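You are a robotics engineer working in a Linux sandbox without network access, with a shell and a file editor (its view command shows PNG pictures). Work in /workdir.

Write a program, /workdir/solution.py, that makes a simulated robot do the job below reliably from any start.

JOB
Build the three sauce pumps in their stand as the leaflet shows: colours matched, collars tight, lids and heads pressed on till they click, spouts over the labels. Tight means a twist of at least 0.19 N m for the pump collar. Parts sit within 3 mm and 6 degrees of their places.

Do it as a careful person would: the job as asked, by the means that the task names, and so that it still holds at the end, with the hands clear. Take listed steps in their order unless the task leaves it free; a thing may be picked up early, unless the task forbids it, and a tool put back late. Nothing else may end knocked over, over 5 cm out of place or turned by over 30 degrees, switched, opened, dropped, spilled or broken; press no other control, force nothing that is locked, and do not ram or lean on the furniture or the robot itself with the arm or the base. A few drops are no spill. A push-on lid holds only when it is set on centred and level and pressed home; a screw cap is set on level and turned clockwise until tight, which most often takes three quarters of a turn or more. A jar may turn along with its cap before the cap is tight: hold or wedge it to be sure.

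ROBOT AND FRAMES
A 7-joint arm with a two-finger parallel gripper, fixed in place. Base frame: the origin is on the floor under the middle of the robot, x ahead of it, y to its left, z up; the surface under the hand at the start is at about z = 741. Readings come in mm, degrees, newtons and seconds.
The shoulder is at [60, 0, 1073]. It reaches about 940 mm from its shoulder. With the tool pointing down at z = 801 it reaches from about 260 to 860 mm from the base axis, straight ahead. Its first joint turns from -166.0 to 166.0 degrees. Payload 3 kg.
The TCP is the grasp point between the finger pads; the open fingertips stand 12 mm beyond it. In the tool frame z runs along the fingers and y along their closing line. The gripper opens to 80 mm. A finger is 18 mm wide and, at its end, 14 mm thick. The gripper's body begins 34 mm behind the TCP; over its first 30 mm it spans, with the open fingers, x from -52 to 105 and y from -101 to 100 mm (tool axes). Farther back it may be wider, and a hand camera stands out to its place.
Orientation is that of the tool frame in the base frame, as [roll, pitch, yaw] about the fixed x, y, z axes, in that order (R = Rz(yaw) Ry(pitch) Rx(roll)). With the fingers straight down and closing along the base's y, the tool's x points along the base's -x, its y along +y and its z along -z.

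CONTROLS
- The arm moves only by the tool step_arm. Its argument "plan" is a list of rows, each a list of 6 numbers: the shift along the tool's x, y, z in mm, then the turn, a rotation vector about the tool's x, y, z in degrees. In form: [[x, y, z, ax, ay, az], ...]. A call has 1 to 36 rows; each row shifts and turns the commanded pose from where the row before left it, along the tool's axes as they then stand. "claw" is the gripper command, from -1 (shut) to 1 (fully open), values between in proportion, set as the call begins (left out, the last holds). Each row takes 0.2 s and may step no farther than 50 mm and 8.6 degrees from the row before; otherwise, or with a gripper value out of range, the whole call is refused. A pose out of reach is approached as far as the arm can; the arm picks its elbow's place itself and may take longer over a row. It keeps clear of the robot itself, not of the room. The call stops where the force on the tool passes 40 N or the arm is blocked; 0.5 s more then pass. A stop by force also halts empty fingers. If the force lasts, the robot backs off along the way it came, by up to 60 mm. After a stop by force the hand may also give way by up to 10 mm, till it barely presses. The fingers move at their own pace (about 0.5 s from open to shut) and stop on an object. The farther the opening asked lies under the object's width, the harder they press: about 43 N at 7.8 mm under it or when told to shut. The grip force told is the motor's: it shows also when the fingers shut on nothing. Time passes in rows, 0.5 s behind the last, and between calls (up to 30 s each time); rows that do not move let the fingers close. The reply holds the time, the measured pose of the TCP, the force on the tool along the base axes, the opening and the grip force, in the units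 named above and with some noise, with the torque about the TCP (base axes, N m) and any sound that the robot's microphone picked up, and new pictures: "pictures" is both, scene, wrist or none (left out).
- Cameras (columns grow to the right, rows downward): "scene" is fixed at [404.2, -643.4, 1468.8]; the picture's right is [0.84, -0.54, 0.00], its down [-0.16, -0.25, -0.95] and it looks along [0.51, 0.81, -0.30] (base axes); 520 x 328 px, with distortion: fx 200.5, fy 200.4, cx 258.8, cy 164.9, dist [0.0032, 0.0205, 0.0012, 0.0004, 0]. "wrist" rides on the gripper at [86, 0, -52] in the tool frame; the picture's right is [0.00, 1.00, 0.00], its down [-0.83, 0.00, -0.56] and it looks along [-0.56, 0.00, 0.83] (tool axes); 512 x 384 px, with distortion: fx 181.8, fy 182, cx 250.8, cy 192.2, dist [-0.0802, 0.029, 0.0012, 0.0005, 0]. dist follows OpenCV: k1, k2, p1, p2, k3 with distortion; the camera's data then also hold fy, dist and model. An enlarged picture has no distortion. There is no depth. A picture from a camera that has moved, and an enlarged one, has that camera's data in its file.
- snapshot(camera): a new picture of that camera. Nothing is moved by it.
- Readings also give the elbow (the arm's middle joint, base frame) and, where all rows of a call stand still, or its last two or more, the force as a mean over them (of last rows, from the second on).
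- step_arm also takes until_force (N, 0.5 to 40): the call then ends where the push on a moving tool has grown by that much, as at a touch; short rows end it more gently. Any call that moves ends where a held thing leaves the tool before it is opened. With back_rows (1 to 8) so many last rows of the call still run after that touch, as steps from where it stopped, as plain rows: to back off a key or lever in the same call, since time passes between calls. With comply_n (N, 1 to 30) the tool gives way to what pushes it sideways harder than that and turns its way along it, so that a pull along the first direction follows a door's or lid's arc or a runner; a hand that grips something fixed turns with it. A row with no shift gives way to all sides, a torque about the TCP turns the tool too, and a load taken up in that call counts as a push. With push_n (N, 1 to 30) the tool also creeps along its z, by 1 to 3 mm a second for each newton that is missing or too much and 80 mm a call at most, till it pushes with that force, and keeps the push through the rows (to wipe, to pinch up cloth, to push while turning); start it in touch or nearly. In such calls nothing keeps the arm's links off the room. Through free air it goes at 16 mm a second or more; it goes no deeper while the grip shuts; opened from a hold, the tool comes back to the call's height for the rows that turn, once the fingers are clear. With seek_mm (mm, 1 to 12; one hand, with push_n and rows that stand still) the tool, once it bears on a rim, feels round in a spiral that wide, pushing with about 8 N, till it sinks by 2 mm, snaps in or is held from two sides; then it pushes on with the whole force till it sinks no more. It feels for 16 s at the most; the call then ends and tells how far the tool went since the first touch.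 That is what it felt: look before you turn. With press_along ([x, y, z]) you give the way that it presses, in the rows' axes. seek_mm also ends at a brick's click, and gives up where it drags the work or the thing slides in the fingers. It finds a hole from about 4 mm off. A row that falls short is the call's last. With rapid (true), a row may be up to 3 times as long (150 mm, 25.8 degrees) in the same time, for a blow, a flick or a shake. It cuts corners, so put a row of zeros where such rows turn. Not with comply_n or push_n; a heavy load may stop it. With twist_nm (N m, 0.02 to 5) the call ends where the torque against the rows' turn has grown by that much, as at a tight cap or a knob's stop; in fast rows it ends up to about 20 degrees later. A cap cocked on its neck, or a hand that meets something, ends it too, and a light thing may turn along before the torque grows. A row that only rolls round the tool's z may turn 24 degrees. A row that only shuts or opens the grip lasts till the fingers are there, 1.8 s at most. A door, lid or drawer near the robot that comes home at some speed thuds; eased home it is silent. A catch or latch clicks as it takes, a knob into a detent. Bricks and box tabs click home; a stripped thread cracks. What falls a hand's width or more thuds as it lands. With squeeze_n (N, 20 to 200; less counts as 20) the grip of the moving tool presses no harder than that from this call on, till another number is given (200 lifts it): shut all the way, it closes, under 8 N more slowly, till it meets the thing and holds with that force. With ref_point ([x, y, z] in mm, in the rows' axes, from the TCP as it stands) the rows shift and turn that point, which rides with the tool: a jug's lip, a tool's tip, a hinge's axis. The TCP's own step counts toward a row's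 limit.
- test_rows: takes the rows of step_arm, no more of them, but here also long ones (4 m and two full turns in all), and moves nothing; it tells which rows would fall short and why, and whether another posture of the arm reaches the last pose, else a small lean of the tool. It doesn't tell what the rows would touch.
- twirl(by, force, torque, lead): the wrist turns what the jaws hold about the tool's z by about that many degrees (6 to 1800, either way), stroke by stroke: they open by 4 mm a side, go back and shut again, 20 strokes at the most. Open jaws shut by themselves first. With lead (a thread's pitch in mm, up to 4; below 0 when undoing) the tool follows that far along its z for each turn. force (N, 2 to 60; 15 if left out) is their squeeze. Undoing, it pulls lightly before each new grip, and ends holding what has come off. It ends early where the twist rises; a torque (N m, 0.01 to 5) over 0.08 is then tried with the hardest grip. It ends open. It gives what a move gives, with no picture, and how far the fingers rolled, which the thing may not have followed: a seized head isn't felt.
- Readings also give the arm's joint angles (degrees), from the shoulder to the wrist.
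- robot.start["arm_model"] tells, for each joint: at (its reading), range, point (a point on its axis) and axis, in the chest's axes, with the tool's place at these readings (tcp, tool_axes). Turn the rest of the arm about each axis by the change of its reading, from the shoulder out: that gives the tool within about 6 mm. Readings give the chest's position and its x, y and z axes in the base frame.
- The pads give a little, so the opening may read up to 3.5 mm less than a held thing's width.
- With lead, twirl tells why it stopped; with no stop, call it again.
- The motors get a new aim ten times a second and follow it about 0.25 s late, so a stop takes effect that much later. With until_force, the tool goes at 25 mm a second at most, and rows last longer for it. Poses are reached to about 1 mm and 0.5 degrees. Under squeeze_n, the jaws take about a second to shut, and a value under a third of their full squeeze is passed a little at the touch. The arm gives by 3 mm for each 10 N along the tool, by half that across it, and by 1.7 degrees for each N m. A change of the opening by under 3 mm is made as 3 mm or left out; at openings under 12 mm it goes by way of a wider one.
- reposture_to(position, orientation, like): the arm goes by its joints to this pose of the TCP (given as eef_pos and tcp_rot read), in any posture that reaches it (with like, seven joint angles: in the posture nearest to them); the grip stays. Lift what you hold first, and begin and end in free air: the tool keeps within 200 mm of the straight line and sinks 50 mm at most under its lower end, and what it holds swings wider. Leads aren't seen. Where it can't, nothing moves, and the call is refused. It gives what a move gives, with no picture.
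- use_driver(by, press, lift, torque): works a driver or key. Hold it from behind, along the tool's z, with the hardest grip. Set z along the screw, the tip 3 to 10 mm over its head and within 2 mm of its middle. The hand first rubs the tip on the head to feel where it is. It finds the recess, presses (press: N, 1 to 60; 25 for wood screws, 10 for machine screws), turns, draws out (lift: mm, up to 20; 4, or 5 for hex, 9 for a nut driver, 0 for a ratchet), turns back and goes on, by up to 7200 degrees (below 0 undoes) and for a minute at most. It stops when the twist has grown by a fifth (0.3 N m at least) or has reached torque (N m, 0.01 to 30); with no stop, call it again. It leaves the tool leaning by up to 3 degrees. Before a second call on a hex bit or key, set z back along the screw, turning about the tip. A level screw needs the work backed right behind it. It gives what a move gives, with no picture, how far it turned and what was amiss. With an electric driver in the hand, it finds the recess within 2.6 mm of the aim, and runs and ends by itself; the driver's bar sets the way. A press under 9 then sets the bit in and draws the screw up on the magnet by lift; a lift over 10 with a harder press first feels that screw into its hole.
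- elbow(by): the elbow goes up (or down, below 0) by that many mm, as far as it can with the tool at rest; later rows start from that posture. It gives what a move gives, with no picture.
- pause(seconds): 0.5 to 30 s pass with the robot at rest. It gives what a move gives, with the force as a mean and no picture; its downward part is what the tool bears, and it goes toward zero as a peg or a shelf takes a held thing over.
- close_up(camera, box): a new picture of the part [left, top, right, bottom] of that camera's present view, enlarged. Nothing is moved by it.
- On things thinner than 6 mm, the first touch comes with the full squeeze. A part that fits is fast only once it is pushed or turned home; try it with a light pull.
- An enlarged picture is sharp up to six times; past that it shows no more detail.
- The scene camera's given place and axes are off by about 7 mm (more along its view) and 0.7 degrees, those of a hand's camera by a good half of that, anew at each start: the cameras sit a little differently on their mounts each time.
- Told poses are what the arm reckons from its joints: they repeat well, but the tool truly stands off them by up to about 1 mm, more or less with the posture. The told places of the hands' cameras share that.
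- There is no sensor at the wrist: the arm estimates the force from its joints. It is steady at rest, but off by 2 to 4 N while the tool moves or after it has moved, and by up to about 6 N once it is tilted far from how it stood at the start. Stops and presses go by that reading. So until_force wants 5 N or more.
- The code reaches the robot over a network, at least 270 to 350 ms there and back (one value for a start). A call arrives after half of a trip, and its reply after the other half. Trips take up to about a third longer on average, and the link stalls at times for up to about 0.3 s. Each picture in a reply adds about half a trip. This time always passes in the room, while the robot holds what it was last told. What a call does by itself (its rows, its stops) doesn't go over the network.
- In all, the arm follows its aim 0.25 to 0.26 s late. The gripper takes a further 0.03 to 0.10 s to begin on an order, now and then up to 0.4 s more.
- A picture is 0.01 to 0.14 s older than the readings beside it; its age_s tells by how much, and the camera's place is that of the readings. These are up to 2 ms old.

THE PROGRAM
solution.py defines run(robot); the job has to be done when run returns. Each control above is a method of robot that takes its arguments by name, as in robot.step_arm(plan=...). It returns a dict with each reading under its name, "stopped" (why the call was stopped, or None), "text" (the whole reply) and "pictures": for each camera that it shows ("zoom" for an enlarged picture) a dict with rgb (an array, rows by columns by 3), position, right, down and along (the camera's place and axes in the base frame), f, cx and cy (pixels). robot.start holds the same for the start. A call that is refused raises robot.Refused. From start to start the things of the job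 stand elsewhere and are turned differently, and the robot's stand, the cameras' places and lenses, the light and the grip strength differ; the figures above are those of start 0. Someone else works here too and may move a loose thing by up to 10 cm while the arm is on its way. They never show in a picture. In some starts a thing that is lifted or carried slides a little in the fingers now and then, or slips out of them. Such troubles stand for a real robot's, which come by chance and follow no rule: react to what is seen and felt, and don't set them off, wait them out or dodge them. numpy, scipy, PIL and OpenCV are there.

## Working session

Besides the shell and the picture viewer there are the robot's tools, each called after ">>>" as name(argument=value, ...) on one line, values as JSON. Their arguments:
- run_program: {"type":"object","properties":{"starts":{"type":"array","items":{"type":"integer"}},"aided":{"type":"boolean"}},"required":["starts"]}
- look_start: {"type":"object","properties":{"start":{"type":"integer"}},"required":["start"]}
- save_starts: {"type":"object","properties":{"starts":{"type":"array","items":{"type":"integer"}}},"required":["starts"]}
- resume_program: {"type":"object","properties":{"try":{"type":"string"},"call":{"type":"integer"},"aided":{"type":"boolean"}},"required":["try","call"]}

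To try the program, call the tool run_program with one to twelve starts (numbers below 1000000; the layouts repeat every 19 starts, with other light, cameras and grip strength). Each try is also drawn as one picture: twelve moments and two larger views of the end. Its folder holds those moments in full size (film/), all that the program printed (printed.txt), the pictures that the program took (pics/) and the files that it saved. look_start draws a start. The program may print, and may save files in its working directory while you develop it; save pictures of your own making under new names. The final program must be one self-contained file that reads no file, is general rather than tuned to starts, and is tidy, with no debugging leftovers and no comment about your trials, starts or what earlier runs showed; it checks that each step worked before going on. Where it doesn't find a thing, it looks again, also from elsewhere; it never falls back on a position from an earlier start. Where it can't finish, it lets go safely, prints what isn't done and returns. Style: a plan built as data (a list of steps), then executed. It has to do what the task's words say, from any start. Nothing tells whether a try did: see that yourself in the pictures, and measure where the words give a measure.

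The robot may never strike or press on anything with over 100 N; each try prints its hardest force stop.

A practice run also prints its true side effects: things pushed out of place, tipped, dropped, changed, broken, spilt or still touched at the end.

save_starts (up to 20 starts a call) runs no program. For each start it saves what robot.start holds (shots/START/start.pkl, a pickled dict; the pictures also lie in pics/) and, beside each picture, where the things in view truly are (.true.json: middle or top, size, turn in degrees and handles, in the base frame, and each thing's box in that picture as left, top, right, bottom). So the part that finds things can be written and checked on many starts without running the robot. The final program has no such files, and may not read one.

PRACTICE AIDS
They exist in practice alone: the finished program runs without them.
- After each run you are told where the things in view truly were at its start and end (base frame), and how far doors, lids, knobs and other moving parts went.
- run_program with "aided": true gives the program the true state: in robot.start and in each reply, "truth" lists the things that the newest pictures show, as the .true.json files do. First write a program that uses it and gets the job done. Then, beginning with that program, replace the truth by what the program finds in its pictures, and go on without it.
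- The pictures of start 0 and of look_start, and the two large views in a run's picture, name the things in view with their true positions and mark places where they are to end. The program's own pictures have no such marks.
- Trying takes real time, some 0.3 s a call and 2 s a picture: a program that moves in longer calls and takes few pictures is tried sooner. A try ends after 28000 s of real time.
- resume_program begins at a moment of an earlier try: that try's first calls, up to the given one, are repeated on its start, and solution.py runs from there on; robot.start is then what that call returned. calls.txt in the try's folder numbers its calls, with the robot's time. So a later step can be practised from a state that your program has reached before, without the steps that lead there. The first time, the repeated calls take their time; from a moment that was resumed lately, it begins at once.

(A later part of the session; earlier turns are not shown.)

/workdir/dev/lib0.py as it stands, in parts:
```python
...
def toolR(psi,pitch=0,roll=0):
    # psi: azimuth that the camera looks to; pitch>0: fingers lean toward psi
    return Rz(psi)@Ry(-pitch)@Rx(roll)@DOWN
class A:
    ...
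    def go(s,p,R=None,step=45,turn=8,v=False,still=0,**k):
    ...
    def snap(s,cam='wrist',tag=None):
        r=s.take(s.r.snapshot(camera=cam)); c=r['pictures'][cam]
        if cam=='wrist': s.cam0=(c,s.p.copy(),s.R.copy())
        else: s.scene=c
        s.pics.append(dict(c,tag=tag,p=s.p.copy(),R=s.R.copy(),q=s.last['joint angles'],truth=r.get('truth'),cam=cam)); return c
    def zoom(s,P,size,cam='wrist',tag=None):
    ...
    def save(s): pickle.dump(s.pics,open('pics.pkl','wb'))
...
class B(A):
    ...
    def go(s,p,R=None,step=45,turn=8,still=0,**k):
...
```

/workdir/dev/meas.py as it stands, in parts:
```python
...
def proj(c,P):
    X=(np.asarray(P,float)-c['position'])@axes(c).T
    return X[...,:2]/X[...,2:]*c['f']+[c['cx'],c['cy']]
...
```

```bash
cd /workdir; R=$(ls -d runs/* | tail -1); cat $R/printed.txt | sed 's/the force on the tool changed by as much as was asked; the commanded pose now lies on the row.s line, as far along as the tool got/UF/' | sed -n 7,40p
```

```text
t=113.2 p=[383.4, 508.9, 979.4] rot=[-179.9, -0.1, 32.1] F=[-1.9, -0.8, -0.4] T=[0.09, -0.21, 0.05] gap=40.6 gf=30.1 [] [52.5, 14.9, 5.4, 113.0, -1.7, 52.0, -153.4]
go [382.3 507.9 947.4] {} err [ 0.  -0.3  0.3] t=115.2 p=[382.3, 507.6, 947.7] rot=[-179.9, 0.1, 61.7] F=[-1.6, 0.1, -0.8] T=[0.09, -0.04, 0.06] gap=40.6 gf=30.2 []
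   TRUE pump collar [383.0, 509.0, 934.0] 133.0 0 [921.0, 946.0]
go [382.3 507.9 869.4] {'until_force': 6} err [-0.1  0.3 21.2] t=118.7 p=[382.2, 508.2, 890.6] rot=[-179.8, 0.0, 62.2] F=[-0.8, 0.0, 1.3] T=[0.03, -0.14, 0.21] gap=40.3 gf=29.6 ["stopped in row 2: UF"]
   TRUE pump collar [383.0, 509.0, 877.0] 134.0 1 [864.0, 890.0]
step {} t=122.3 p=[383.6, 508.0, 887.1] rot=[179.8, 0.2, 122.9] F=[-1.2, -2.4, 14.2] T=[-0.15, -0.05, 0.0] gap=40.3 gf=29.5 []
       [('pump collar', -163.0, [861.0, 886.0]), ('mustard jar lid', 124.0, [844.0, 870.0])] [99.1, 31.6, -43.7, 114.5, 30.1, 45.6, 95.1]
step {} t=123.3 p=[382.6, 507.7, 887.2] rot=[180.0, 0.2, 122.9] F=[-0.6, 1.7, -0.6] T=[-0.05, -0.05, -0.04] gap=40.3 gf=29.4 []
       [('pump collar', -163.0, [861.0, 887.0]), ('mustard jar lid', 124.0, [844.0, 870.0])] [99.2, 31.5, -43.7, 114.6, 29.9, 45.7, 95.2]
step {'claw': 0.4} t=127.3 p=[382.9, 507.7, 887.3] rot=[179.8, 0.0, 62.2] F=[-0.8, 0.5, -0.4] T=[0.0, -0.06, 0.02] gap=56.1 gf=0.1 []
       [('pump collar', -163.0, [861.0, 886.0]), ('mustard jar lid', 124.0, [844.0, 869.0])] [51.8, 23.3, 5.9, 116.0, -3.8, 40.8, -182.0]
step {'claw': -1} t=129.2 p=[382.5, 508.2, 887.4] rot=[179.8, 0.0, 61.8] F=[-1.6, 0.2, 0.3] T=[0.04, -0.17, 0.04] gap=40.3 gf=29.8 []
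step {} t=132.9 p=[383.0, 509.4, 885.2] rot=[179.7, -0.1, 123.0] F=[-1.6, 2.9, 13.5] T=[-0.29, -0.14, 0.12] gap=40.3 gf=30.0 []
       [('pump collar', -102.0, [859.0, 884.0]), ('mustard jar lid', 122.0, [844.0, 870.0])] [100.1, 32.5, -44.7, 114.4, 31.8, 45.6, 93.9]
step {} t=133.9 p=[382.1, 508.6, 885.0] rot=[179.7, -0.1, 123.0] F=[-1.5, 1.4, 2.2] T=[-0.11, -0.17, 0.1] gap=40.3 gf=30.4 []
       [('pump collar', -102.0, [859.0, 884.0]), ('mustard jar lid', 122.0, [844.0, 870.0])] [101.3, 32.9, -46.0, 114.6, 32.9, 45.9, 93.3]
step {'claw': 0.4} t=138.0 p=[382.0, 507.9, 884.9] rot=[179.9, 0.0, 62.4] F=[0.0, 1.5, -2.0] T=[-0.09, 0.09, -0.03] gap=56.1 gf=0.1 []
       [('pump collar', -102.0, [859.0, 884.0]), ('mustard jar lid', 122.0, [844.0, 869.0])] [52.6, 23.5, 5.2, 116.1, -3.4, 40.5, -182.5]
step {'claw': -1} t=139.8 p=[381.9, 507.7, 885.2] rot=[179.9, 0.0, 62.2] F=[-0.1, 1.0, -1.3] T=[-0.07, 0.08, -0.04] gap=40.3 gf=30.1 []
step {} t=140.8 p=[382.8, 508.7, 884.8] rot=[-180.0, -0.3, 62.2] F=[-1.5, -3.8, 16.9] T=[-0.16, 0.23, 0.04] gap=40.3 gf=29.1 []
step {} t=142.4 p=[382.7, 509.1, 884.7] rot=[179.9, -0.4, 47.2] F=[-3.7, -3.9, 19.0] T=[-0.06, -0.15, 0.06] gap=40.3 gf=30.0 []
       [('pump collar', -117.0, [858.0, 884.0]), ('mustard jar lid', 122.0, [844.0, 870.0])] [54.5, 23.6, 3.2, 116.0, -2.3, 40.0, -168.0]
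step {} t=143.8 p=[382.8, 509.1, 884.5] rot=[-180.0, -0.4, 32.2] F=[-5.1, -1.7, 17.1] T=[-0.36, -0.37, 0.09] gap=40.3 gf=30.1 []
       [('pump collar', -132.0, [858.0, 883.0]), ('mustard jar lid', 122.0, [844.0, 870.0])] [56.5, 23.7, 1.2, 115.9, -1.0, 40.1, -153.9]
step {} t=145.2 p=[382.9, 509.0, 884.4] rot=[-179.9, -0.4, 17.0] F=[-4.4, -2.0, 17.4] T=[-0.34, -0.19, 0.05] gap=40.3 gf=30.0 []
       [('pump collar', -147.0, [858.0, 883.0]), ('mustard jar lid', 122.0, [844.0, 870.0])] [60.4, 23.7, -2.9, 115.9, 1.5, 40.1, -140.3]
step {} t=146.7 p=[383.0, 509.1, 884.3] rot=[-179.9, -0.4, 1.9] F=[-4.1, -4.1, 16.2] T=[-0.16, -0.19, 0.07] gap=40.3 gf=30.1 []
       [('pump collar', -163.0, [858.0, 883.0]), ('mustard jar lid', 122.0, [844.0, 870.0])] [62.5, 23.8, -4.9, 115.8, 2.7, 40.2, -126.0]
step {} t=148.2 p=[383.0, 509.4, 883.9] rot=[-179.9, -0.2, -12.7] F=[-3.4, -1.9, 16.4] T=[-0.45, -0.1, 0.12] gap=40.3 gf=30.6 []
       [('pump collar', -177.0, [858.0, 883.0]), ('mustard jar lid', 122.0, [844.0, 870.0])] [64.3, 24.0, -6.9, 115.7, 4.0, 40.4, -112.3]
step {} t=149.6 p=[383.0, 509.4, 883.8] rot=[-179.8, -0.2, -28.0] F=[-2.6, -2.9, 16.2] T=[-0.21, 0.02, 0.0] gap=40.3 gf=30.4 []
       [('pump collar', 168.0, [858.0, 883.0]), ('mustard jar lid', 122.0, [844.0, 870.0])] [66.3, 24.1, -8.9, 115.7, 5.4, 40.4, -97.9]
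step {} t=151.0 p=[383.1, 509.5, 883.7] rot=[-179.8, 0.0, -43.1] F=[-2.2, -3.7, 15.7] T=[-0.2, 0.01, 0.06] gap=40.3 gf=30.3 []
       [('pump collar', 152.0, [858.0, 883.0]), ('mustard jar lid', 122.0, [844.0, 870.0])] [70.1, 24.4, -12.8, 115.6, 8.1, 40.6, -84.7]
```

```bash
cd /workdir && cat > dev/e6.py <<'E'
def run(robot):
    a=B(robot); a.snap(); a.snap('scene')
    az=0
    a.go([560,0,1000],toolR(0))
    def ok(r,z,R):
        rows=a.rows([60+r,0,z],R,step=25,turn=3.5 if abs(R[1,1]-1)<.01 else 8)
        t=robot.test_rows(plan=rows)['text']
        return 'every row' in t,t
    for z in (760,825,900,1000):
        for pitch in (-20,0,10,20,30,40,50,60):
            lo,hi=650,960
            while hi-lo>2:
                m=(lo+hi)/2
                o,t=ok(m,z,toolR(0,pitch))
                if o: lo=m
                else: hi=m; tt=t
            print(z,pitch,round(lo),tt[-110:])
    for psi in (63,153,-27):
        a.go([440,-70,1080],toolR(psi)); a.zoom(a.p+[0,0,110],380,'scene'); a.zoom(a.p+[0,0,45],190,'scene')
    a.go([440,-70,1080],toolR(63),claw=-.5); a.zoom(a.p+[0,0,45],190,'scene')
    a.go([400,300,1000],toolR(30))
    a.zoom([900,140,850],450,'scene')
    a.go([700,100,1000],toolR(10)); a.snap()
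    a.go([700,-200,1000],toolR(60)); a.snap();a.zoom([900,140,850],450)
    a.save()
E
cat dev/lib0.py dev/e6.py > solution.py
```

```text
(no output)
```

>>> run_program(starts=[18])

```text
start 18: the program ran to its end; ended at 114 s after 277 calls; force stops 0; side effects: none; picture: runs/011_start18/film.png
truly, at the start (base frame, mm): sauce stand middle [672.0, 104.0, 761.0], turned -80.0 degrees; tomato jar middle [733.0, 522.0, 785.0], turned -50.0 degrees; pump barrel middle [452.0, 501.0, 794.0], turned 146.0 degrees; pump plunger middle [484.0, -52.0, 790.0], turned -80.0 degrees; mustard jar middle [583.0, 337.0, 785.0], turned 166.0 degrees; pump barrel middle [574.0, 483.0, 794.0], turned -120.0 degrees; pump plunger middle [495.0, -111.0, 790.0], turned -80.0 degrees; barbecue jar middle [773.0, 342.0, 785.0], turned -97.0 degrees; pump barrel middle [388.0, 508.0, 794.0], turned 119.0 degrees; pump plunger middle [506.0, -170.0, 790.0], turned -80.0 degrees; tomato jar lid middle [642.0, -265.0, 750.0], turned -160.0 degrees; pump collar middle [463.0, 189.0, 750.0], turned -104.0 degrees; tomato pump head middle [817.0, 111.0, 749.0], turned -13.0 degrees; mustard jar lid middle [845.0, -75.0, 750.0], turned 107.0 degrees; pump collar middle [668.0, -153.0, 750.0], turned -53.0 degrees; mustard pump head middle [463.0, 50.0, 749.0], turned 126.0 degrees
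truly, at the end (base frame, mm): sauce stand middle [672.0, 104.0, 761.0], turned -80.0 degrees; tomato jar middle [733.0, 522.0, 785.0], turned -50.0 degrees; pump barrel middle [452.0, 501.0, 794.0], turned 146.0 degrees; pump plunger middle [484.0, -52.0, 790.0], turned -80.0 degrees; mustard jar middle [583.0, 337.0, 785.0], turned 166.0 degrees; pump barrel middle [574.0, 483.0, 794.0], turned -120.0 degrees; pump plunger middle [495.0, -111.0, 790.0], turned -80.0 degrees; barbecue jar middle [773.0, 342.0, 785.0], turned -97.0 degrees; pump barrel middle [388.0, 508.0, 794.0], turned 119.0 degrees; pump plunger middle [506.0, -170.0, 790.0], turned -80.0 degrees; tomato jar lid middle [642.0, -265.0, 750.0], turned -160.0 degrees; pump collar middle [463.0, 189.0, 750.0], turned -104.0 degrees; tomato pump head middle [817.0, 111.0, 749.0], turned -13.0 degrees; mustard jar lid middle [845.0, -75.0, 750.0], turned 107.0 degrees; pump collar middle [668.0, -153.0, 750.0], turned -53.0 degrees; mustard pump head middle [463.0, 50.0, 749.0], turned 126.0 degrees
8 w 18: the arm is stretched; short by 4.0 mm and 0.0 degrees; no clear posture reaches the last pose from here)
900 50 929 w 18: the arm is stretched; short by 4.0 mm and 0.0 degrees; no clear posture reaches the last pose from here)
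900 60 930 w 18: the arm is stretched; short by 5.0 mm and 1.0 degrees; no clear posture reaches the last pose from here)
1000 -20 717 eaches the last pose from here; it does with the tool turned by [0.0, -15.0, 0.0] degrees about the base axes)
1000 0 797 eaches the last pose from here; it does with the tool turned by [0.0, -15.0, 0.0] degrees about the base axes)
1000 10 834 aches the last pose from here; it does with the tool turned by [21.0, -21.0, 4.0] degrees about the base axes)
1000 20 869 eaches the last pose from here; it does with the tool turned by [0.0, -30.0, 0.0] degrees about the base axes)
1000 30 898 w 17: the arm is stretched; short by 4.0 mm and 0.0 degrees; no clear posture reaches the last pose from here)
1000 40 920 w 17: the arm is stretched; short by 3.0 mm and 0.0 degrees; no clear posture reaches the last pose from here)
1000 50 936 w 18: the arm is stretched; short by 3.0 mm and 0.0 degrees; no clear posture reaches the last pose from here)
1000 60 943 w 18: the arm is stretched; short by 4.0 mm and 0.0 degrees; no clear posture reaches the last pose from here)
go [ 440.  -70. 1080.] {} err [ 0.4  0.6 -0.5] t=89.4 p=[440.4, -69.4, 1079.5] rot=[179.8, 0.1, -117.0] F=[0.2, 0.6, 0.0] T=[-0.03, 0.07, -0.02] gap=80.1 gf=0.0 []
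go [ 440.  -70. 1080.] {} err [-0.3  0.3 -0.4] t=93.6 p=[439.7, -69.7, 1079.6] rot=[179.8, 0.1, -26.9] F=[0.6, 0.8, 0.4] T=[-0.14, 0.06, -0.04] gap=80.1 gf=0.0 []
go [ 440.  -70. 1080.] {} err [0.4 0.4 0. ] t=100.0 p=[440.4, -69.6, 1080.0] rot=[179.9, 0.1, 152.6] F=[0.7, 0.7, 0.3] T=[-0.15, 0.01, -0.06] gap=80.1 gf=0.0 []
go [ 440.  -70. 1080.] {'claw': -0.5} err [ 0.4  0.4 -0.3] t=104.2 p=[440.4, -69.6, 1079.7] rot=[179.8, 0.0, -117.1] F=[1.3, 1.2, 0.6] T=[-0.09, 0.11, -0.16] gap=20.1 gf=0.0 []
go [ 400.  300. 1000.] {} err [0.  1.1 0.4] t=107.3 p=[400.0, 301.1, 1000.4] rot=[179.9, -0.2, -150.4] F=[1.1, 0.6, 1.2] T=[-0.09, 0.16, -0.06] gap=20.1 gf=0.0 []
go [ 700.  100. 1000.] {} err [ 0.6 -0.3  0. ] t=110.6 p=[700.6, 99.7, 1000.0] rot=[179.9, -0.3, -170.3] F=[1.0, 1.2, 0.7] T=[-0.18, -0.03, -0.02] gap=20.1 gf=0.0 []
go [ 700. -200. 1000.] {} err [-0.3  0.5 -0.6] t=113.3 p=[699.7, -199.5, 999.4] rot=[179.8, 0.2, -120.1] F=[1.5, 1.5, 0.8] T=[-0.17, 0.17, -0.14] gap=20.1 gf=0.0 []
```

>>> save_starts(starts=[19,29,48,1010,25,44])

```text
shots/19: start.pkl, pics/000_scene.true.json, pics/000_wrist.true.json
shots/29: start.pkl, pics/000_scene.true.json, pics/000_wrist.true.json
shots/48: start.pkl, pics/000_scene.true.json, pics/000_wrist.true.json
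shots/1010: start.pkl, pics/000_scene.true.json, pics/000_wrist.true.json
shots/25: start.pkl, pics/000_scene.true.json, pics/000_wrist.true.json
shots/44: start.pkl, pics/000_scene.true.json, pics/000_wrist.true.json
```

```bash
cd /workdir; R=$(ls -d runs/* | tail -1); head -33 $R/printed.txt | cut -c1-130; python3 - <<'E'
import json,pickle
for s in (0,19,10,29,48,3,1010,6,25,44):
    d=pickle.load(open(f'/workdir/shots/{s}/start.pkl','rb'))
    T=json.load(open(f'/workdir/shots/{s}/pics/000_scene.true.json'))['things']
    w=d['pictures']['wrist']
    print(s,s%19,d['eef_pos'],d['pictures']['scene']['position'],[t['centre'] for t in T[:3]],w['f'],w['rgb'].shape,w['position']-d['eef_pos'],w['along'])
E
cat > dev/hand.py <<'E'
import sys,glob; sys.path.insert(0,'dev')
from meas import *
P=[p for p in pickle.load(open(sorted(glob.glob('runs/011*'))[-1]+'/pics.pkl','rb')) if 'box' in p]
o=[]
for i,c in enumerate(P[:7]):
    im=cv2.resize(c['rgb'][:,:,::-1],None,fx=1.5,fy=1.5)
    ax=1 if i in(0,1,6) else 0
    for u in range(-120,121,20):
        for z in range(-300,21,20):
            q=np.zeros(3);q[ax]=u;q[2]=z
            uv=proj(c,c['p']+c['R']@q)*1.5
            cv2.circle(im,tuple(int(v) for v in uv),2 if u%100==0 and z%100==0 else 1,(0,0,255) if u>0 else (255,0,0) if u<0 else (0,255,0),-1)
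    o.append(im)
o+= [cv2.resize(c['rgb'][:,:,::-1],o[0].shape[1::-1]) for c in P[7:9]]
o=[cv2.resize(i,o[0].shape[1::-1]) for i in o]
cv2.imwrite('v/a.png',np.vstack([np.hstack(o[i:i+3]) for i in (0,3,6)]))
E
python3 dev/hand.py
```

```text
go [ 560.    0. 1000.] {} err [-0.6  1.3 -0.3] t=3.2 p=[559.4, 1.3, 999.7] rot=[180.0, 0.0, -180.0] F=[0.8, 1.0, 0.2] T=[-0.21, -0
760 -20 729 eaches the last pose from here; it does with the tool turned by [0.0, -15.0, 0.0] degrees about the base axes)
760 0 803 eaches the last pose from here; it does with the tool turned by [0.0, -30.0, 0.0] degrees about the base axes)
760 10 834 w 17: the arm is stretched; short by 5.0 mm and 0.0 degrees; no clear posture reaches the last pose from here)
760 20 859 w 18: the arm is stretched; short by 4.0 mm and 0.0 degrees; no clear posture reaches the last pose from here)
760 30 879 w 18: the arm is stretched; short by 4.0 mm and 0.0 degrees; no clear posture reaches the last pose from here)
760 40 890 w 19: the arm is stretched; short by 3.0 mm and 0.0 degrees; no clear posture reaches the last pose from here)
760 50 892 w 19: the arm is stretched; short by 3.0 mm and 0.0 degrees; no clear posture reaches the last pose from here)
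760 60 886 end (1 is at the shoulder); short by 4.0 mm and 0.0 degrees; no clear posture reaches the last pose from here)
825 -20 732 eaches the last pose from here; it does with the tool turned by [0.0, -15.0, 0.0] degrees about the base axes)
825 0 807 aches the last pose from here; it does with the tool turned by [21.0, -21.0, 0.0] degrees about the base axes)
825 10 841 eaches the last pose from here; it does with the tool turned by [0.0, -30.0, 0.0] degrees about the base axes)
825 20 870 w 17: the arm is stretched; short by 5.0 mm and 0.0 degrees; no clear posture reaches the last pose from here)
825 30 892 w 18: the arm is stretched; short by 5.0 mm and 0.0 degrees; no clear posture reaches the last pose from here)
825 40 907 w 18: the arm is stretched; short by 4.0 mm and 0.0 degrees; no clear posture reaches the last pose from here)
825 50 913 w 18: the arm is stretched; short by 5.0 mm and 1.0 degrees; no clear posture reaches the last pose from here)
825 60 910 w 18: the arm is stretched; short by 4.0 mm and 0.0 degrees; no clear posture reaches the last pose from here)
900 -20 731 eaches the last pose from here; it does with the tool turned by [0.0, -15.0, 0.0] degrees about the base axes)
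900 0 809 aches the last pose from here; it does with the tool turned by [21.0, -21.0, 0.0] degrees about the base axes)
900 10 844 eaches the last pose from here; it does with the tool turned by [0.0, -30.0, 0.0] degrees about the base axes)
900 20 874 w 16: the arm is stretched; short by 3.0 mm and 0.0 degrees; no clear posture reaches the last pose from here)
900 30 899 w 17: the arm is stretched; short by 4.0 mm and 0.0 degrees; no clear posture reaches the last pose from here)
900 40 918 w 18: the arm is stretched; short by 4.0 mm and 0.0 degrees; no clear posture reaches the last pose from here)
900 50 929 w 18: the arm is stretched; short by 4.0 mm and 0.0 degrees; no clear posture reaches the last pose from here)
900 60 930 w 18: the arm is stretched; short by 5.0 mm and 1.0 degrees; no clear posture reaches the last pose from here)
1000 -20 717 eaches the last pose from here; it does with the tool turned by [0.0, -15.0, 0.0] degrees about the base axes)
1000 0 797 eaches the last pose from here; it does with the tool turned by [0.0, -15.0, 0.0] degrees about the base axes)
1000 10 834 aches the last pose from here; it does with the tool turned by [21.0, -21.0, 4.0] degrees about the base axes)
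1000 20 869 eaches the last pose from here; it does with the tool turned by [0.0, -30.0, 0.0] degrees about the base axes)
1000 30 898 w 17: the arm is stretched; short by 4.0 mm and 0.0 degrees; no clear posture reaches the last pose from here)
1000 40 920 w 17: the arm is stretched; short by 3.0 mm and 0.0 degrees; no clear posture reaches the last pose from here)
1000 50 936 w 18: the arm is stretched; short by 3.0 mm and 0.0 degrees; no clear posture reaches the last pose from here)
1000 60 943 w 18: the arm is stretched; short by 4.0 mm and 0.0 degrees; no clear posture reaches the last pose from here)
0 0 [387.2, 404.1, 1023.9] [ 404.2 -643.4 1468.8] [[507.0, 514.0, 764.0], [84.0, 757.0, 788.0], [54.0, 562.0, 797.0]] 181.8 (384, 512, 3) [-86.   -1.4  51.4] [ 5.620e-01  5.000e-04 -8.272e-01]
19 0 [351.3, 388.6, 1097.9] [ 397.8  648.  1465.8] [[507.0, 514.0, 766.0], [84.0, 757.0, 790.0], [54.0, 562.0, 799.0]] 181.8 (384, 512, 3) [-86.1  -1.1  51.5] [ 5.633e-01 -8.000e-04 -8.262e-01]
10 10 [409.0, 261.2, 1007.9] [  54.9 -497.1 1473. ] [[583.0, 286.0, 772.0], [549.0, 767.0, 796.0], [436.0, 408.0, 805.0]] 181.8 (384, 512, 3) [-86.2  -1.2  51.4] [ 0.5622  0.0023 -0.8269]
29 10 [189.1, 332.3, 1022.0] [ 218.9 -644.3 1465.9] [[583.0, 286.0, 764.0], [549.0, 767.0, 788.0], [436.0, 408.0, 797.0]] 181.8 (384, 512, 3) [-86.4  -1.4  51.7] [ 5.635e-01 -2.000e-04 -8.262e-01]
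48 10 [127.2, 484.6, 1013.7] [ 221.9 -493.8 1462.7] [[583.0, 286.0, 760.0], [549.0, 767.0, 784.0], [436.0, 408.0, 793.0]] 181.8 (384, 512, 3) [-86.2  -1.5  51.4] [ 0.5608  0.0027 -0.828 ]
3 3 [380.8, -180.2, 1068.0] [  56.2  646.1 1312.1] [[659.0, 140.0, 768.0], [597.0, 619.0, 792.0], [439.0, 462.0, 807.0]] 181.8 (384, 512, 3) [-86.   -1.3  51.4] [ 5.629e-01 -8.000e-04 -8.266e-01]
1010 3 [-51.2, 407.0, 1012.0] [ 396.4 -495.2 1455.3] [[443.0, 631.0, 754.0], [59.0, 925.0, 778.0], [59.0, 702.0, 793.0]] 181.8 (384, 512, 3) [-86.2  -1.1  51.6] [ 5.637e-01  5.000e-04 -8.260e-01]
6 6 [397.5, 394.0, 1018.6] [  54.   500.1 1313.1] [[384.0, 508.0, 773.0], [101.0, 801.0, 797.0], [278.0, 353.0, 806.0]] 181.8 (384, 512, 3) [-86.1  -1.5  51.7] [ 0.5633  0.0009 -0.8262]
25 6 [407.4, 153.3, 1020.6] [  51.6  498.6 1310.6] [[384.0, 508.0, 771.0], [101.0, 801.0, 795.0], [278.0, 353.0, 804.0]] 181.8 (384, 512, 3) [-86.   -0.9  51.8] [ 5.609e-01  3.000e-04 -8.279e-01]
44 6 [19.0, 424.3, 1087.7] [ 398.7 -493.8 1463.8] [[383.0, 508.0, 762.0], [100.0, 802.0, 786.0], [277.0, 354.0, 795.0]] 181.8 (384, 512, 3) [-86.3  -1.5  51.4] [ 5.629e-01  7.000e-04 -8.265e-01]
```

View /workdir/v/a.png

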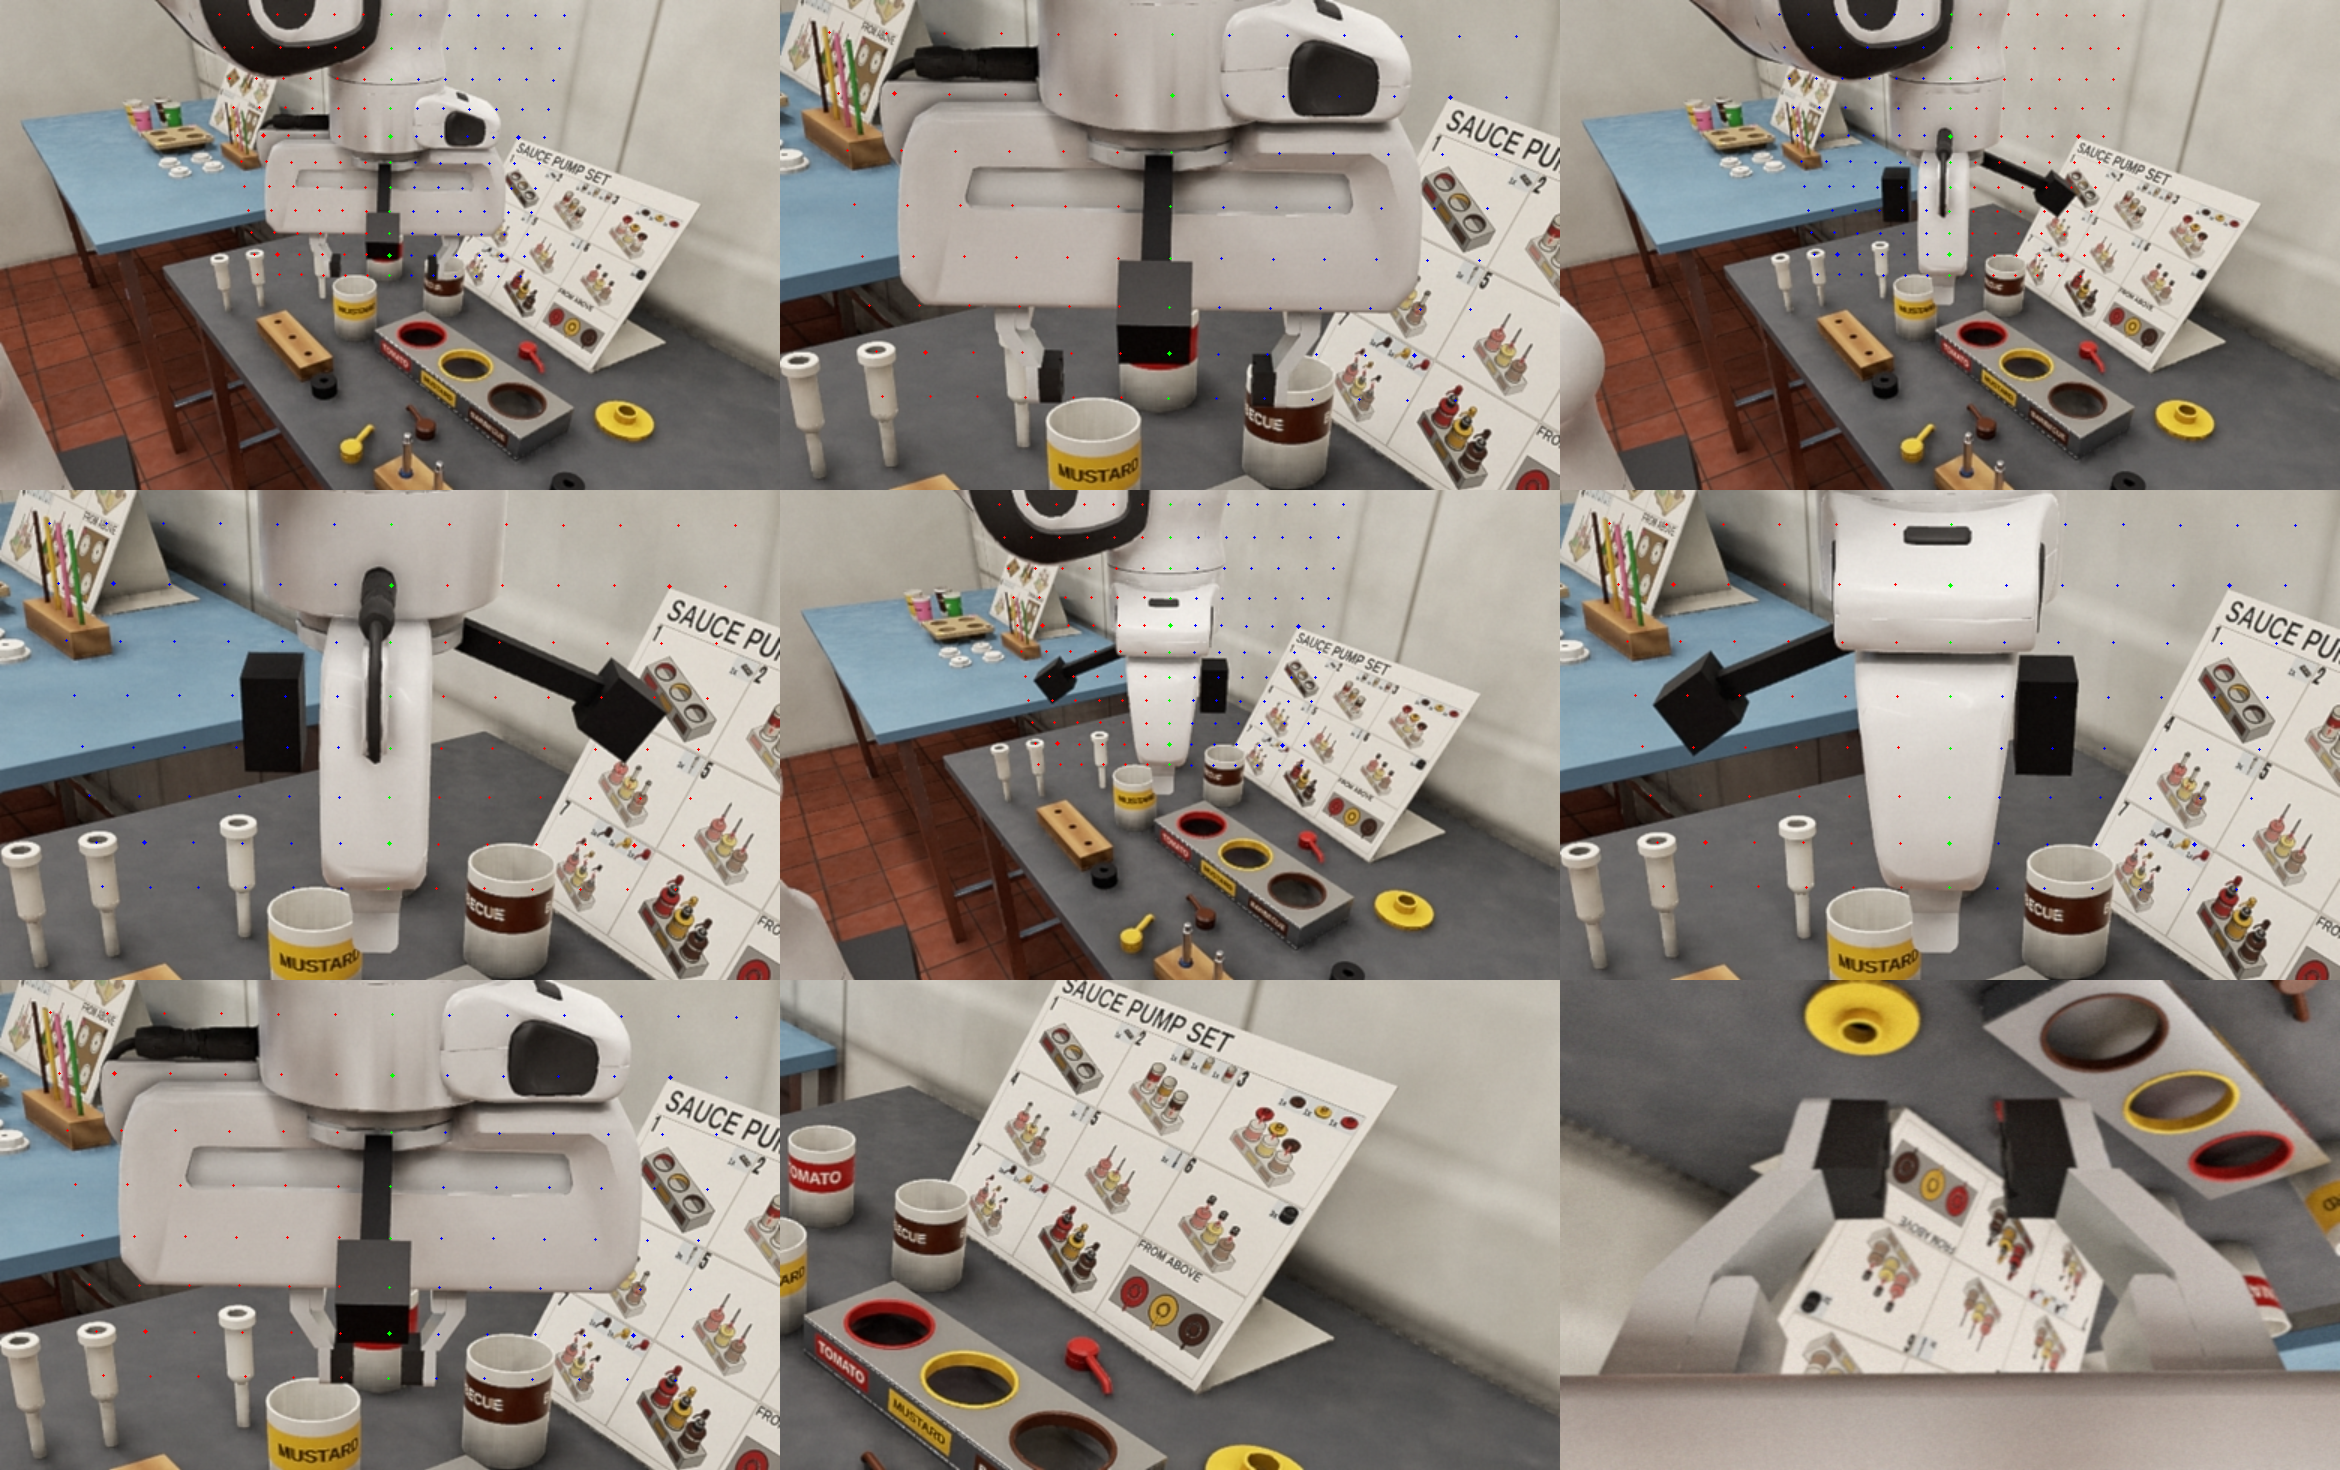

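>>> save_starts(starts=[100,200,307,512,777,999,1000,1001,1003,1013,1015,1029,2010,2015,3010,5015,10010,20001,123456,654321])

```text
shots/100: start.pkl, pics/000_scene.true.json, pics/000_wrist.true.json
shots/200: start.pkl, pics/000_scene.true.json, pics/000_wrist.true.json
shots/307: start.pkl, pics/000_scene.true.json, pics/000_wrist.true.json
shots/512: start.pkl, pics/000_scene.true.json, pics/000_wrist.true.json
shots/777: start.pkl, pics/000_scene.true.json, pics/000_wrist.true.json
shots/999: start.pkl, pics/000_scene.true.json, pics/000_wrist.true.json
shots/1000: start.pkl, pics/000_scene.true.json, pics/000_wrist.true.json
shots/1001: start.pkl, pics/000_scene.true.json, pics/000_wrist.true.json
shots/1003: start.pkl, pics/000_scene.true.json, pics/000_wrist.true.json
shots/1013: start.pkl, pics/000_scene.true.json, pics/000_wrist.true.json
shots/1015: start.pkl, pics/000_scene.true.json, pics/000_wrist.true.json
shots/1029: start.pkl, pics/000_scene.true.json, pics/000_wrist.true.json
shots/2010: start.pkl, pics/000_scene.true.json, pics/000_wrist.true.json
shots/2015: start.pkl, pics/000_scene.true.json, pics/000_wrist.true.json
shots/3010: start.pkl, pics/000_scene.true.json, pics/000_wrist.true.json
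shots/5015: start.pkl, pics/000_scene.true.json, pics/000_wrist.true.json
shots/10010: start.pkl, pics/000_scene.true.json, pics/000_wrist.true.json
shots/20001: start.pkl, pics/000_scene.true.json, pics/000_wrist.true.json
shots/123456: start.pkl, pics/000_scene.true.json, pics/000_wrist.true.json
shots/654321: start.pkl, pics/000_scene.true.json, pics/000_wrist.true.json
```

>>> save_starts(starts=[67,86,105,124,143,34,53,72,91,110,900001,900002,900003,900004,900005,900006,900007,900008,900009,900010])

```text
shots/67: start.pkl, pics/000_scene.true.json, pics/000_wrist.true.json
shots/86: start.pkl, pics/000_scene.true.json, pics/000_wrist.true.json
shots/105: start.pkl, pics/000_scene.true.json, pics/000_wrist.true.json
shots/124: start.pkl, pics/000_scene.true.json, pics/000_wrist.true.json
shots/143: start.pkl, pics/000_scene.true.json, pics/000_wrist.true.json
shots/34: start.pkl, pics/000_scene.true.json, pics/000_wrist.true.json
shots/53: start.pkl, pics/000_scene.true.json, pics/000_wrist.true.json
shots/72: start.pkl, pics/000_scene.true.json, pics/000_wrist.true.json
shots/91: start.pkl, pics/000_scene.true.json, pics/000_wrist.true.json
shots/110: start.pkl, pics/000_scene.true.json, pics/000_wrist.true.json
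shots/900001: start.pkl, pics/000_scene.true.json, pics/000_wrist.true.json
shots/900002: start.pkl, pics/000_scene.true.json, pics/000_wrist.true.json
shots/900003: start.pkl, pics/000_scene.true.json, pics/000_wrist.true.json
shots/900004: start.pkl, pics/000_scene.true.json, pics/000_wrist.true.json
shots/900005: start.pkl, pics/000_scene.true.json, pics/000_wrist.true.json
shots/900006: start.pkl, pics/000_scene.true.json, pics/000_wrist.true.json
shots/900007: start.pkl, pics/000_scene.true.json, pics/000_wrist.true.json
shots/900008: start.pkl, pics/000_scene.true.json, pics/000_wrist.true.json
shots/900009: start.pkl, pics/000_scene.true.json, pics/000_wrist.true.json
shots/900010: start.pkl, pics/000_scene.true.json, pics/000_wrist.true.json
```

```bash
cd /workdir; cat > dev/lay.py <<'E'
import json,pickle,os,numpy as np
def get(s):
    T=json.load(open(f'/workdir/shots/{s}/pics/000_scene.true.json'))['things']
    st=[t for t in T if 'stand' in t['name']][0]; y=np.radians(st['yaw']); M=np.array([[np.cos(y),np.sin(y)],[-np.sin(y),np.cos(y)]])
    return T,st,M
def sig(s):
    T,st,M=get(s); return {t['name']:M@(np.array(t['centre'][:2])-st['centre'][:2]) for t in T if t['name'].endswith('jar')}
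S={s:sig(s) for s in range(19)}
rows=[]
for s in sorted(map(int,os.listdir('shots'))):
    g=sig(s); e={k:max(np.linalg.norm(g[n]-v[n]) for n in g) for k,v in S.items()}; k=min(e,key=e.get)
    T,st,M=get(s); r={}
    for t in T: n=t['name'].split()[-1]; r.setdefault(n,[]).append(int(np.hypot(t['centre'][0]-60,t['centre'][1])))
    rows.append((k,s,f"{s} mod{s%19} e={e[k]:.0f} stand {st['centre']} {st['yaw']} "+' '.join(f'{n[:3]} {min(v)}-{max(v)}' for n,v in r.items())))
for k,s,t in sorted(rows): print(k,t)
E
python3 dev/lay.py
```

```text
0 0 mod0 e=0 stand [507.0, 514.0, 764.0] -50.0 sta 681-681 jar 722-845 bar 400-643 plu 412-462 lid 601-617 col 543-743 hea 544-732
0 19 mod0 e=0 stand [507.0, 514.0, 766.0] -50.0 sta 681-681 jar 722-845 bar 400-643 plu 412-462 lid 601-617 col 543-743 hea 544-732
1 1 mod1 e=0 stand [541.0, 507.0, 759.0] -63.0 sta 698-698 jar 625-869 bar 446-768 plu 497-533 lid 629-728 col 524-600 hea 450-565
1 2015 mod1 e=0 stand [541.0, 507.0, 773.0] -63.0 sta 698-698 jar 625-869 bar 446-768 plu 497-533 lid 629-728 col 524-600 hea 450-565
2 2 mod2 e=0 stand [503.0, 525.0, 761.0] -53.0 sta 686-686 jar 680-792 bar 399-664 plu 427-469 lid 380-546 col 572-660 hea 431-516
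3 3 mod3 e=0 stand [659.0, 140.0, 768.0] 80.0 sta 615-615 jar 584-819 bar 597-689 plu 355-373 lid 487-613 col 431-486 hea 273-379
3 307 mod3 e=0 stand [659.0, 140.0, 765.0] 80.0 sta 615-615 jar 584-819 bar 597-689 plu 355-373 lid 487-613 col 431-486 hea 273-379
3 1010 mod3 e=2 stand [443.0, 631.0, 754.0] 125.0 sta 738-738 jar 700-925 bar 702-794 plu 471-477 lid 591-724 col 546-607 hea 390-502
3 1029 mod3 e=1 stand [659.0, 140.0, 761.0] 80.0 sta 615-615 jar 584-819 bar 597-689 plu 355-373 lid 487-613 col 431-486 hea 273-379
4 4 mod4 e=0 stand [340.0, 483.0, 768.0] -44.0 sta 558-558 jar 585-845 bar 427-495 plu 348-374 lid 461-588 col 437-689 hea 501-679
5 5 mod5 e=0 stand [514.0, 469.0, 764.0] -52.0 sta 652-652 jar 586-851 bar 414-719 plu 437-498 lid 567-723 col 777-823 hea 532-538
5 100 mod5 e=0 stand [514.0, 469.0, 757.0] -52.0 sta 652-652 jar 586-780 bar 414-719 plu 437-498 lid 567-729 col 777-823 hea 532-538
6 6 mod6 e=0 stand [384.0, 508.0, 773.0] -48.0 sta 602-602 jar 662-816 bar 414-825 plu 369-384 lid 499-650 col 483-736 hea 410-489
6 25 mod6 e=0 stand [384.0, 508.0, 771.0] -48.0 sta 602-602 jar 662-816 bar 414-825 plu 369-384 lid 499-650 col 483-736 hea 410-489
6 44 mod6 e=1 stand [383.0, 508.0, 762.0] -48.0 sta 601-601 jar 662-817 bar 415-825 plu 369-383 lid 498-650 col 483-736 hea 410-489
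6 1013 mod6 e=0 stand [384.0, 508.0, 755.0] -48.0 sta 602-602 jar 662-816 bar 414-825 plu 369-384 lid 499-650 col 483-736 hea 410-489
7 7 mod7 e=0 stand [506.0, 376.0, 762.0] -45.0 sta 583-583 jar 552-756 bar 309-759 plu 440-518 lid 562-818 col 438-687 hea 350-513
8 8 mod8 e=0 stand [395.0, 496.0, 772.0] -39.0 sta 598-598 jar 621-753 bar 460-826 plu 423-455 lid 561-756 col 511-712 hea 368-417
8 1015 mod8 e=0 stand [395.0, 496.0, 764.0] -39.0 sta 598-598 jar 621-753 bar 460-826 plu 423-455 lid 561-756 col 511-712 hea 368-417
8 3010 mod8 e=1 stand [473.0, 432.0, 763.0] -39.0 sta 597-597 jar 568-692 bar 453-789 plu 472-524 lid 611-790 col 544-714 hea 351-443
9 9 mod9 e=0 stand [546.0, 441.0, 763.0] -51.0 sta 656-656 jar 761-811 bar 490-682 plu 464-503 lid 593-736 col 472-759 hea 401-441
9 900001 mod9 e=0 stand [546.0, 441.0, 760.0] -51.0 sta 656-656 jar 761-811 bar 490-682 plu 464-503 lid 593-736 col 472-759 hea 401-441
10 10 mod10 e=0 stand [583.0, 286.0, 772.0] -88.0 sta 596-596 jar 653-909 bar 531-748 plu 288-300 lid 344-448 col 458-529 hea 405-433
10 29 mod10 e=0 stand [583.0, 286.0, 764.0] -88.0 sta 596-596 jar 653-909 bar 531-748 plu 288-300 lid 344-448 col 458-529 hea 405-433
10 48 mod10 e=0 stand [583.0, 286.0, 760.0] -88.0 sta 596-596 jar 653-909 bar 531-748 plu 288-300 lid 344-448 col 458-529 hea 405-433
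10 67 mod10 e=0 stand [583.0, 286.0, 766.0] -88.0 sta 596-596 jar 653-909 bar 531-748 plu 288-300 lid 344-448 col 458-529 hea 405-433
10 86 mod10 e=0 stand [583.0, 286.0, 768.0] -88.0 sta 596-596 jar 653-909 bar 531-748 plu 288-300 lid 344-448 col 458-529 hea 405-433
10 105 mod10 e=0 stand [583.0, 286.0, 772.0] -88.0 sta 596-596 jar 653-909 bar 531-748 plu 288-300 lid 344-448 col 458-529 hea 405-433
10 124 mod10 e=0 stand [583.0, 286.0, 756.0] -88.0 sta 596-596 jar 653-909 bar 531-748 plu 288-300 lid 344-448 col 458-529 hea 405-433
10 143 mod10 e=0 stand [583.0, 286.0, 764.0] -88.0 sta 596-596 jar 653-909 bar 531-748 plu 288-300 lid 344-448 col 458-529 hea 405-433
10 200 mod10 e=0 stand [583.0, 286.0, 769.0] -88.0 sta 596-596 jar 653-909 bar 531-748 plu 288-300 lid 344-448 col 458-529 hea 405-433
10 900002 mod10 e=0 stand [583.0, 286.0, 767.0] -88.0 sta 596-596 jar 653-909 bar 531-748 plu 288-300 lid 344-448 col 458-529 hea 405-433
11 11 mod11 e=0 stand [486.0, 496.0, 770.0] -41.0 sta 653-653 jar 667-846 bar 626-780 plu 472-527 lid 643-782 col 502-567 hea 418-545
11 999 mod11 e=1 stand [486.0, 496.0, 769.0] -41.0 sta 653-653 jar 667-846 bar 626-781 plu 473-527 lid 643-782 col 502-567 hea 418-545
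11 900003 mod11 e=1 stand [486.0, 496.0, 765.0] -41.0 sta 653-653 jar 667-846 bar 626-781 plu 473-527 lid 643-782 col 502-567 hea 418-545
12 12 mod12 e=0 stand [517.0, 463.0, 773.0] -36.0 sta 650-650 jar 629-788 bar 466-808 plu 541-608 lid 685-827 col 526-548 hea 492-787
12 1000 mod12 e=0 stand [517.0, 463.0, 770.0] -36.0 sta 650-650 jar 629-788 bar 466-808 plu 541-608 lid 686-828 col 526-548 hea 492-787
12 900004 mod12 e=0 stand [517.0, 463.0, 758.0] -36.0 sta 650-650 jar 629-788 bar 466-808 plu 541-608 lid 685-827 col 526-548 hea 492-787
13 13 mod13 e=0 stand [516.0, 563.0, 757.0] 125.0 sta 724-724 jar 668-817 bar 519-625 plu 475-516 lid 595-730 col 452-561 hea 561-735
13 1001 mod13 e=0 stand [516.0, 563.0, 763.0] 125.0 sta 724-724 jar 668-817 bar 519-625 plu 475-516 lid 595-730 col 452-561 hea 561-735
13 20001 mod13 e=0 stand [516.0, 563.0, 760.0] 125.0 sta 724-724 jar 668-817 bar 519-625 plu 475-516 lid 595-730 col 452-561 hea 561-735
13 123456 mod13 e=0 stand [516.0, 563.0, 762.0] 125.0 sta 724-724 jar 668-817 bar 519-625 plu 475-516 lid 595-730 col 452-561 hea 561-735
13 900005 mod13 e=0 stand [516.0, 563.0, 772.0] 125.0 sta 724-724 jar 668-817 bar 519-625 plu 475-516 lid 595-730 col 452-561 hea 561-735
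14 14 mod14 e=0 stand [493.0, 441.0, 755.0] -42.0 sta 618-618 jar 666-758 bar 421-809 plu 489-555 lid 658-708 col 764-765 hea 483-496
14 900006 mod14 e=1 stand [493.0, 441.0, 760.0] -42.0 sta 618-618 jar 666-758 bar 421-809 plu 489-555 lid 658-708 col 764-765 hea 483-496
15 15 mod15 e=0 stand [532.0, 488.0, 764.0] -48.0 sta 678-678 jar 729-908 bar 602-726 plu 449-519 lid 629-707 col 523-578 hea 435-589
15 34 mod15 e=0 stand [532.0, 488.0, 763.0] -48.0 sta 678-678 bar 602-726 plu 449-519 jar 729-808 lid 629-795 col 523-578 hea 435-589
15 53 mod15 e=0 stand [532.0, 488.0, 762.0] -48.0 sta 678-678 jar 729-908 bar 602-726 plu 449-519 lid 629-707 col 523-578 hea 435-589
15 72 mod15 e=0 stand [532.0, 488.0, 768.0] -48.0 sta 678-678 jar 729-908 bar 602-726 plu 449-519 lid 629-707 col 523-578 hea 435-589
15 91 mod15 e=0 stand [532.0, 488.0, 772.0] -48.0 sta 678-678 bar 602-726 plu 449-519 jar 729-808 lid 629-795 col 523-578 hea 435-589
15 110 mod15 e=0 stand [532.0, 488.0, 755.0] -48.0 sta 678-678 jar 729-908 bar 602-726 plu 449-519 lid 629-707 col 523-578 hea 435-589
15 1003 mod15 e=0 stand [532.0, 488.0, 773.0] -48.0 sta 678-678 jar 729-908 bar 602-726 plu 449-519 lid 629-707 col 523-578 hea 435-589
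15 2010 mod15 e=0 stand [532.0, 488.0, 765.0] -48.0 sta 678-678 jar 729-908 bar 602-726 plu 449-519 lid 629-707 col 523-578 hea 435-589
15 900007 mod15 e=0 stand [532.0, 488.0, 764.0] -48.0 sta 678-678 jar 729-908 bar 602-726 plu 449-519 lid 629-707 col 523-578 hea 435-589
16 16 mod16 e=0 stand [479.0, 500.0, 756.0] -50.0 sta 652-652 jar 714-867 bar 446-803 plu 416-494 lid 593-734 col 776-797 hea 425-427
16 10010 mod16 e=0 stand [479.0, 500.0, 768.0] -50.0 sta 652-652 jar 714-867 bar 446-803 plu 416-494 lid 593-734 col 775-797 hea 425-427
16 900008 mod16 e=0 stand [479.0, 500.0, 767.0] -50.0 sta 652-652 jar 714-867 bar 446-803 plu 416-494 lid 593-734 col 775-797 hea 425-427
17 17 mod17 e=0 stand [203.0, 593.0, 761.0] -40.0 sta 609-609 jar 767-858 bar 445-662 plu 339-346 lid 470-733 col 394-548 hea 293-532
17 777 mod17 e=1 stand [203.0, 593.0, 757.0] -40.0 sta 609-609 jar 767-858 bar 445-662 plu 339-346 lid 470-733 col 394-548 hea 293-532
17 900009 mod17 e=1 stand [203.0, 593.0, 769.0] -40.0 sta 609-609 jar 767-858 bar 445-662 plu 339-346 lid 470-733 col 394-548 hea 293-532
18 18 mod18 e=0 stand [672.0, 104.0, 761.0] -80.0 sta 620-620 jar 622-851 bar 604-705 plu 427-477 lid 639-788 col 445-626 hea 406-765
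18 512 mod18 e=0 stand [672.0, 104.0, 754.0] -80.0 sta 620-620 jar 622-851 bar 604-705 plu 427-477 lid 639-788 col 445-626 hea 406-765
18 5015 mod18 e=1 stand [672.0, 104.0, 770.0] -80.0 sta 620-620 jar 622-851 bar 604-705 plu 427-476 lid 639-788 col 445-626 hea 406-765
18 654321 mod18 e=0 stand [672.0, 104.0, 761.0] -80.0 sta 620-620 jar 622-851 bar 604-705 plu 427-477 lid 639-788 col 445-626 hea 406-765
18 900010 mod18 e=0 stand [672.0, 104.0, 764.0] -80.0 sta 620-620 jar 622-851 bar 604-705 plu 427-477 lid 639-788 col 445-626 hea 406-765
```

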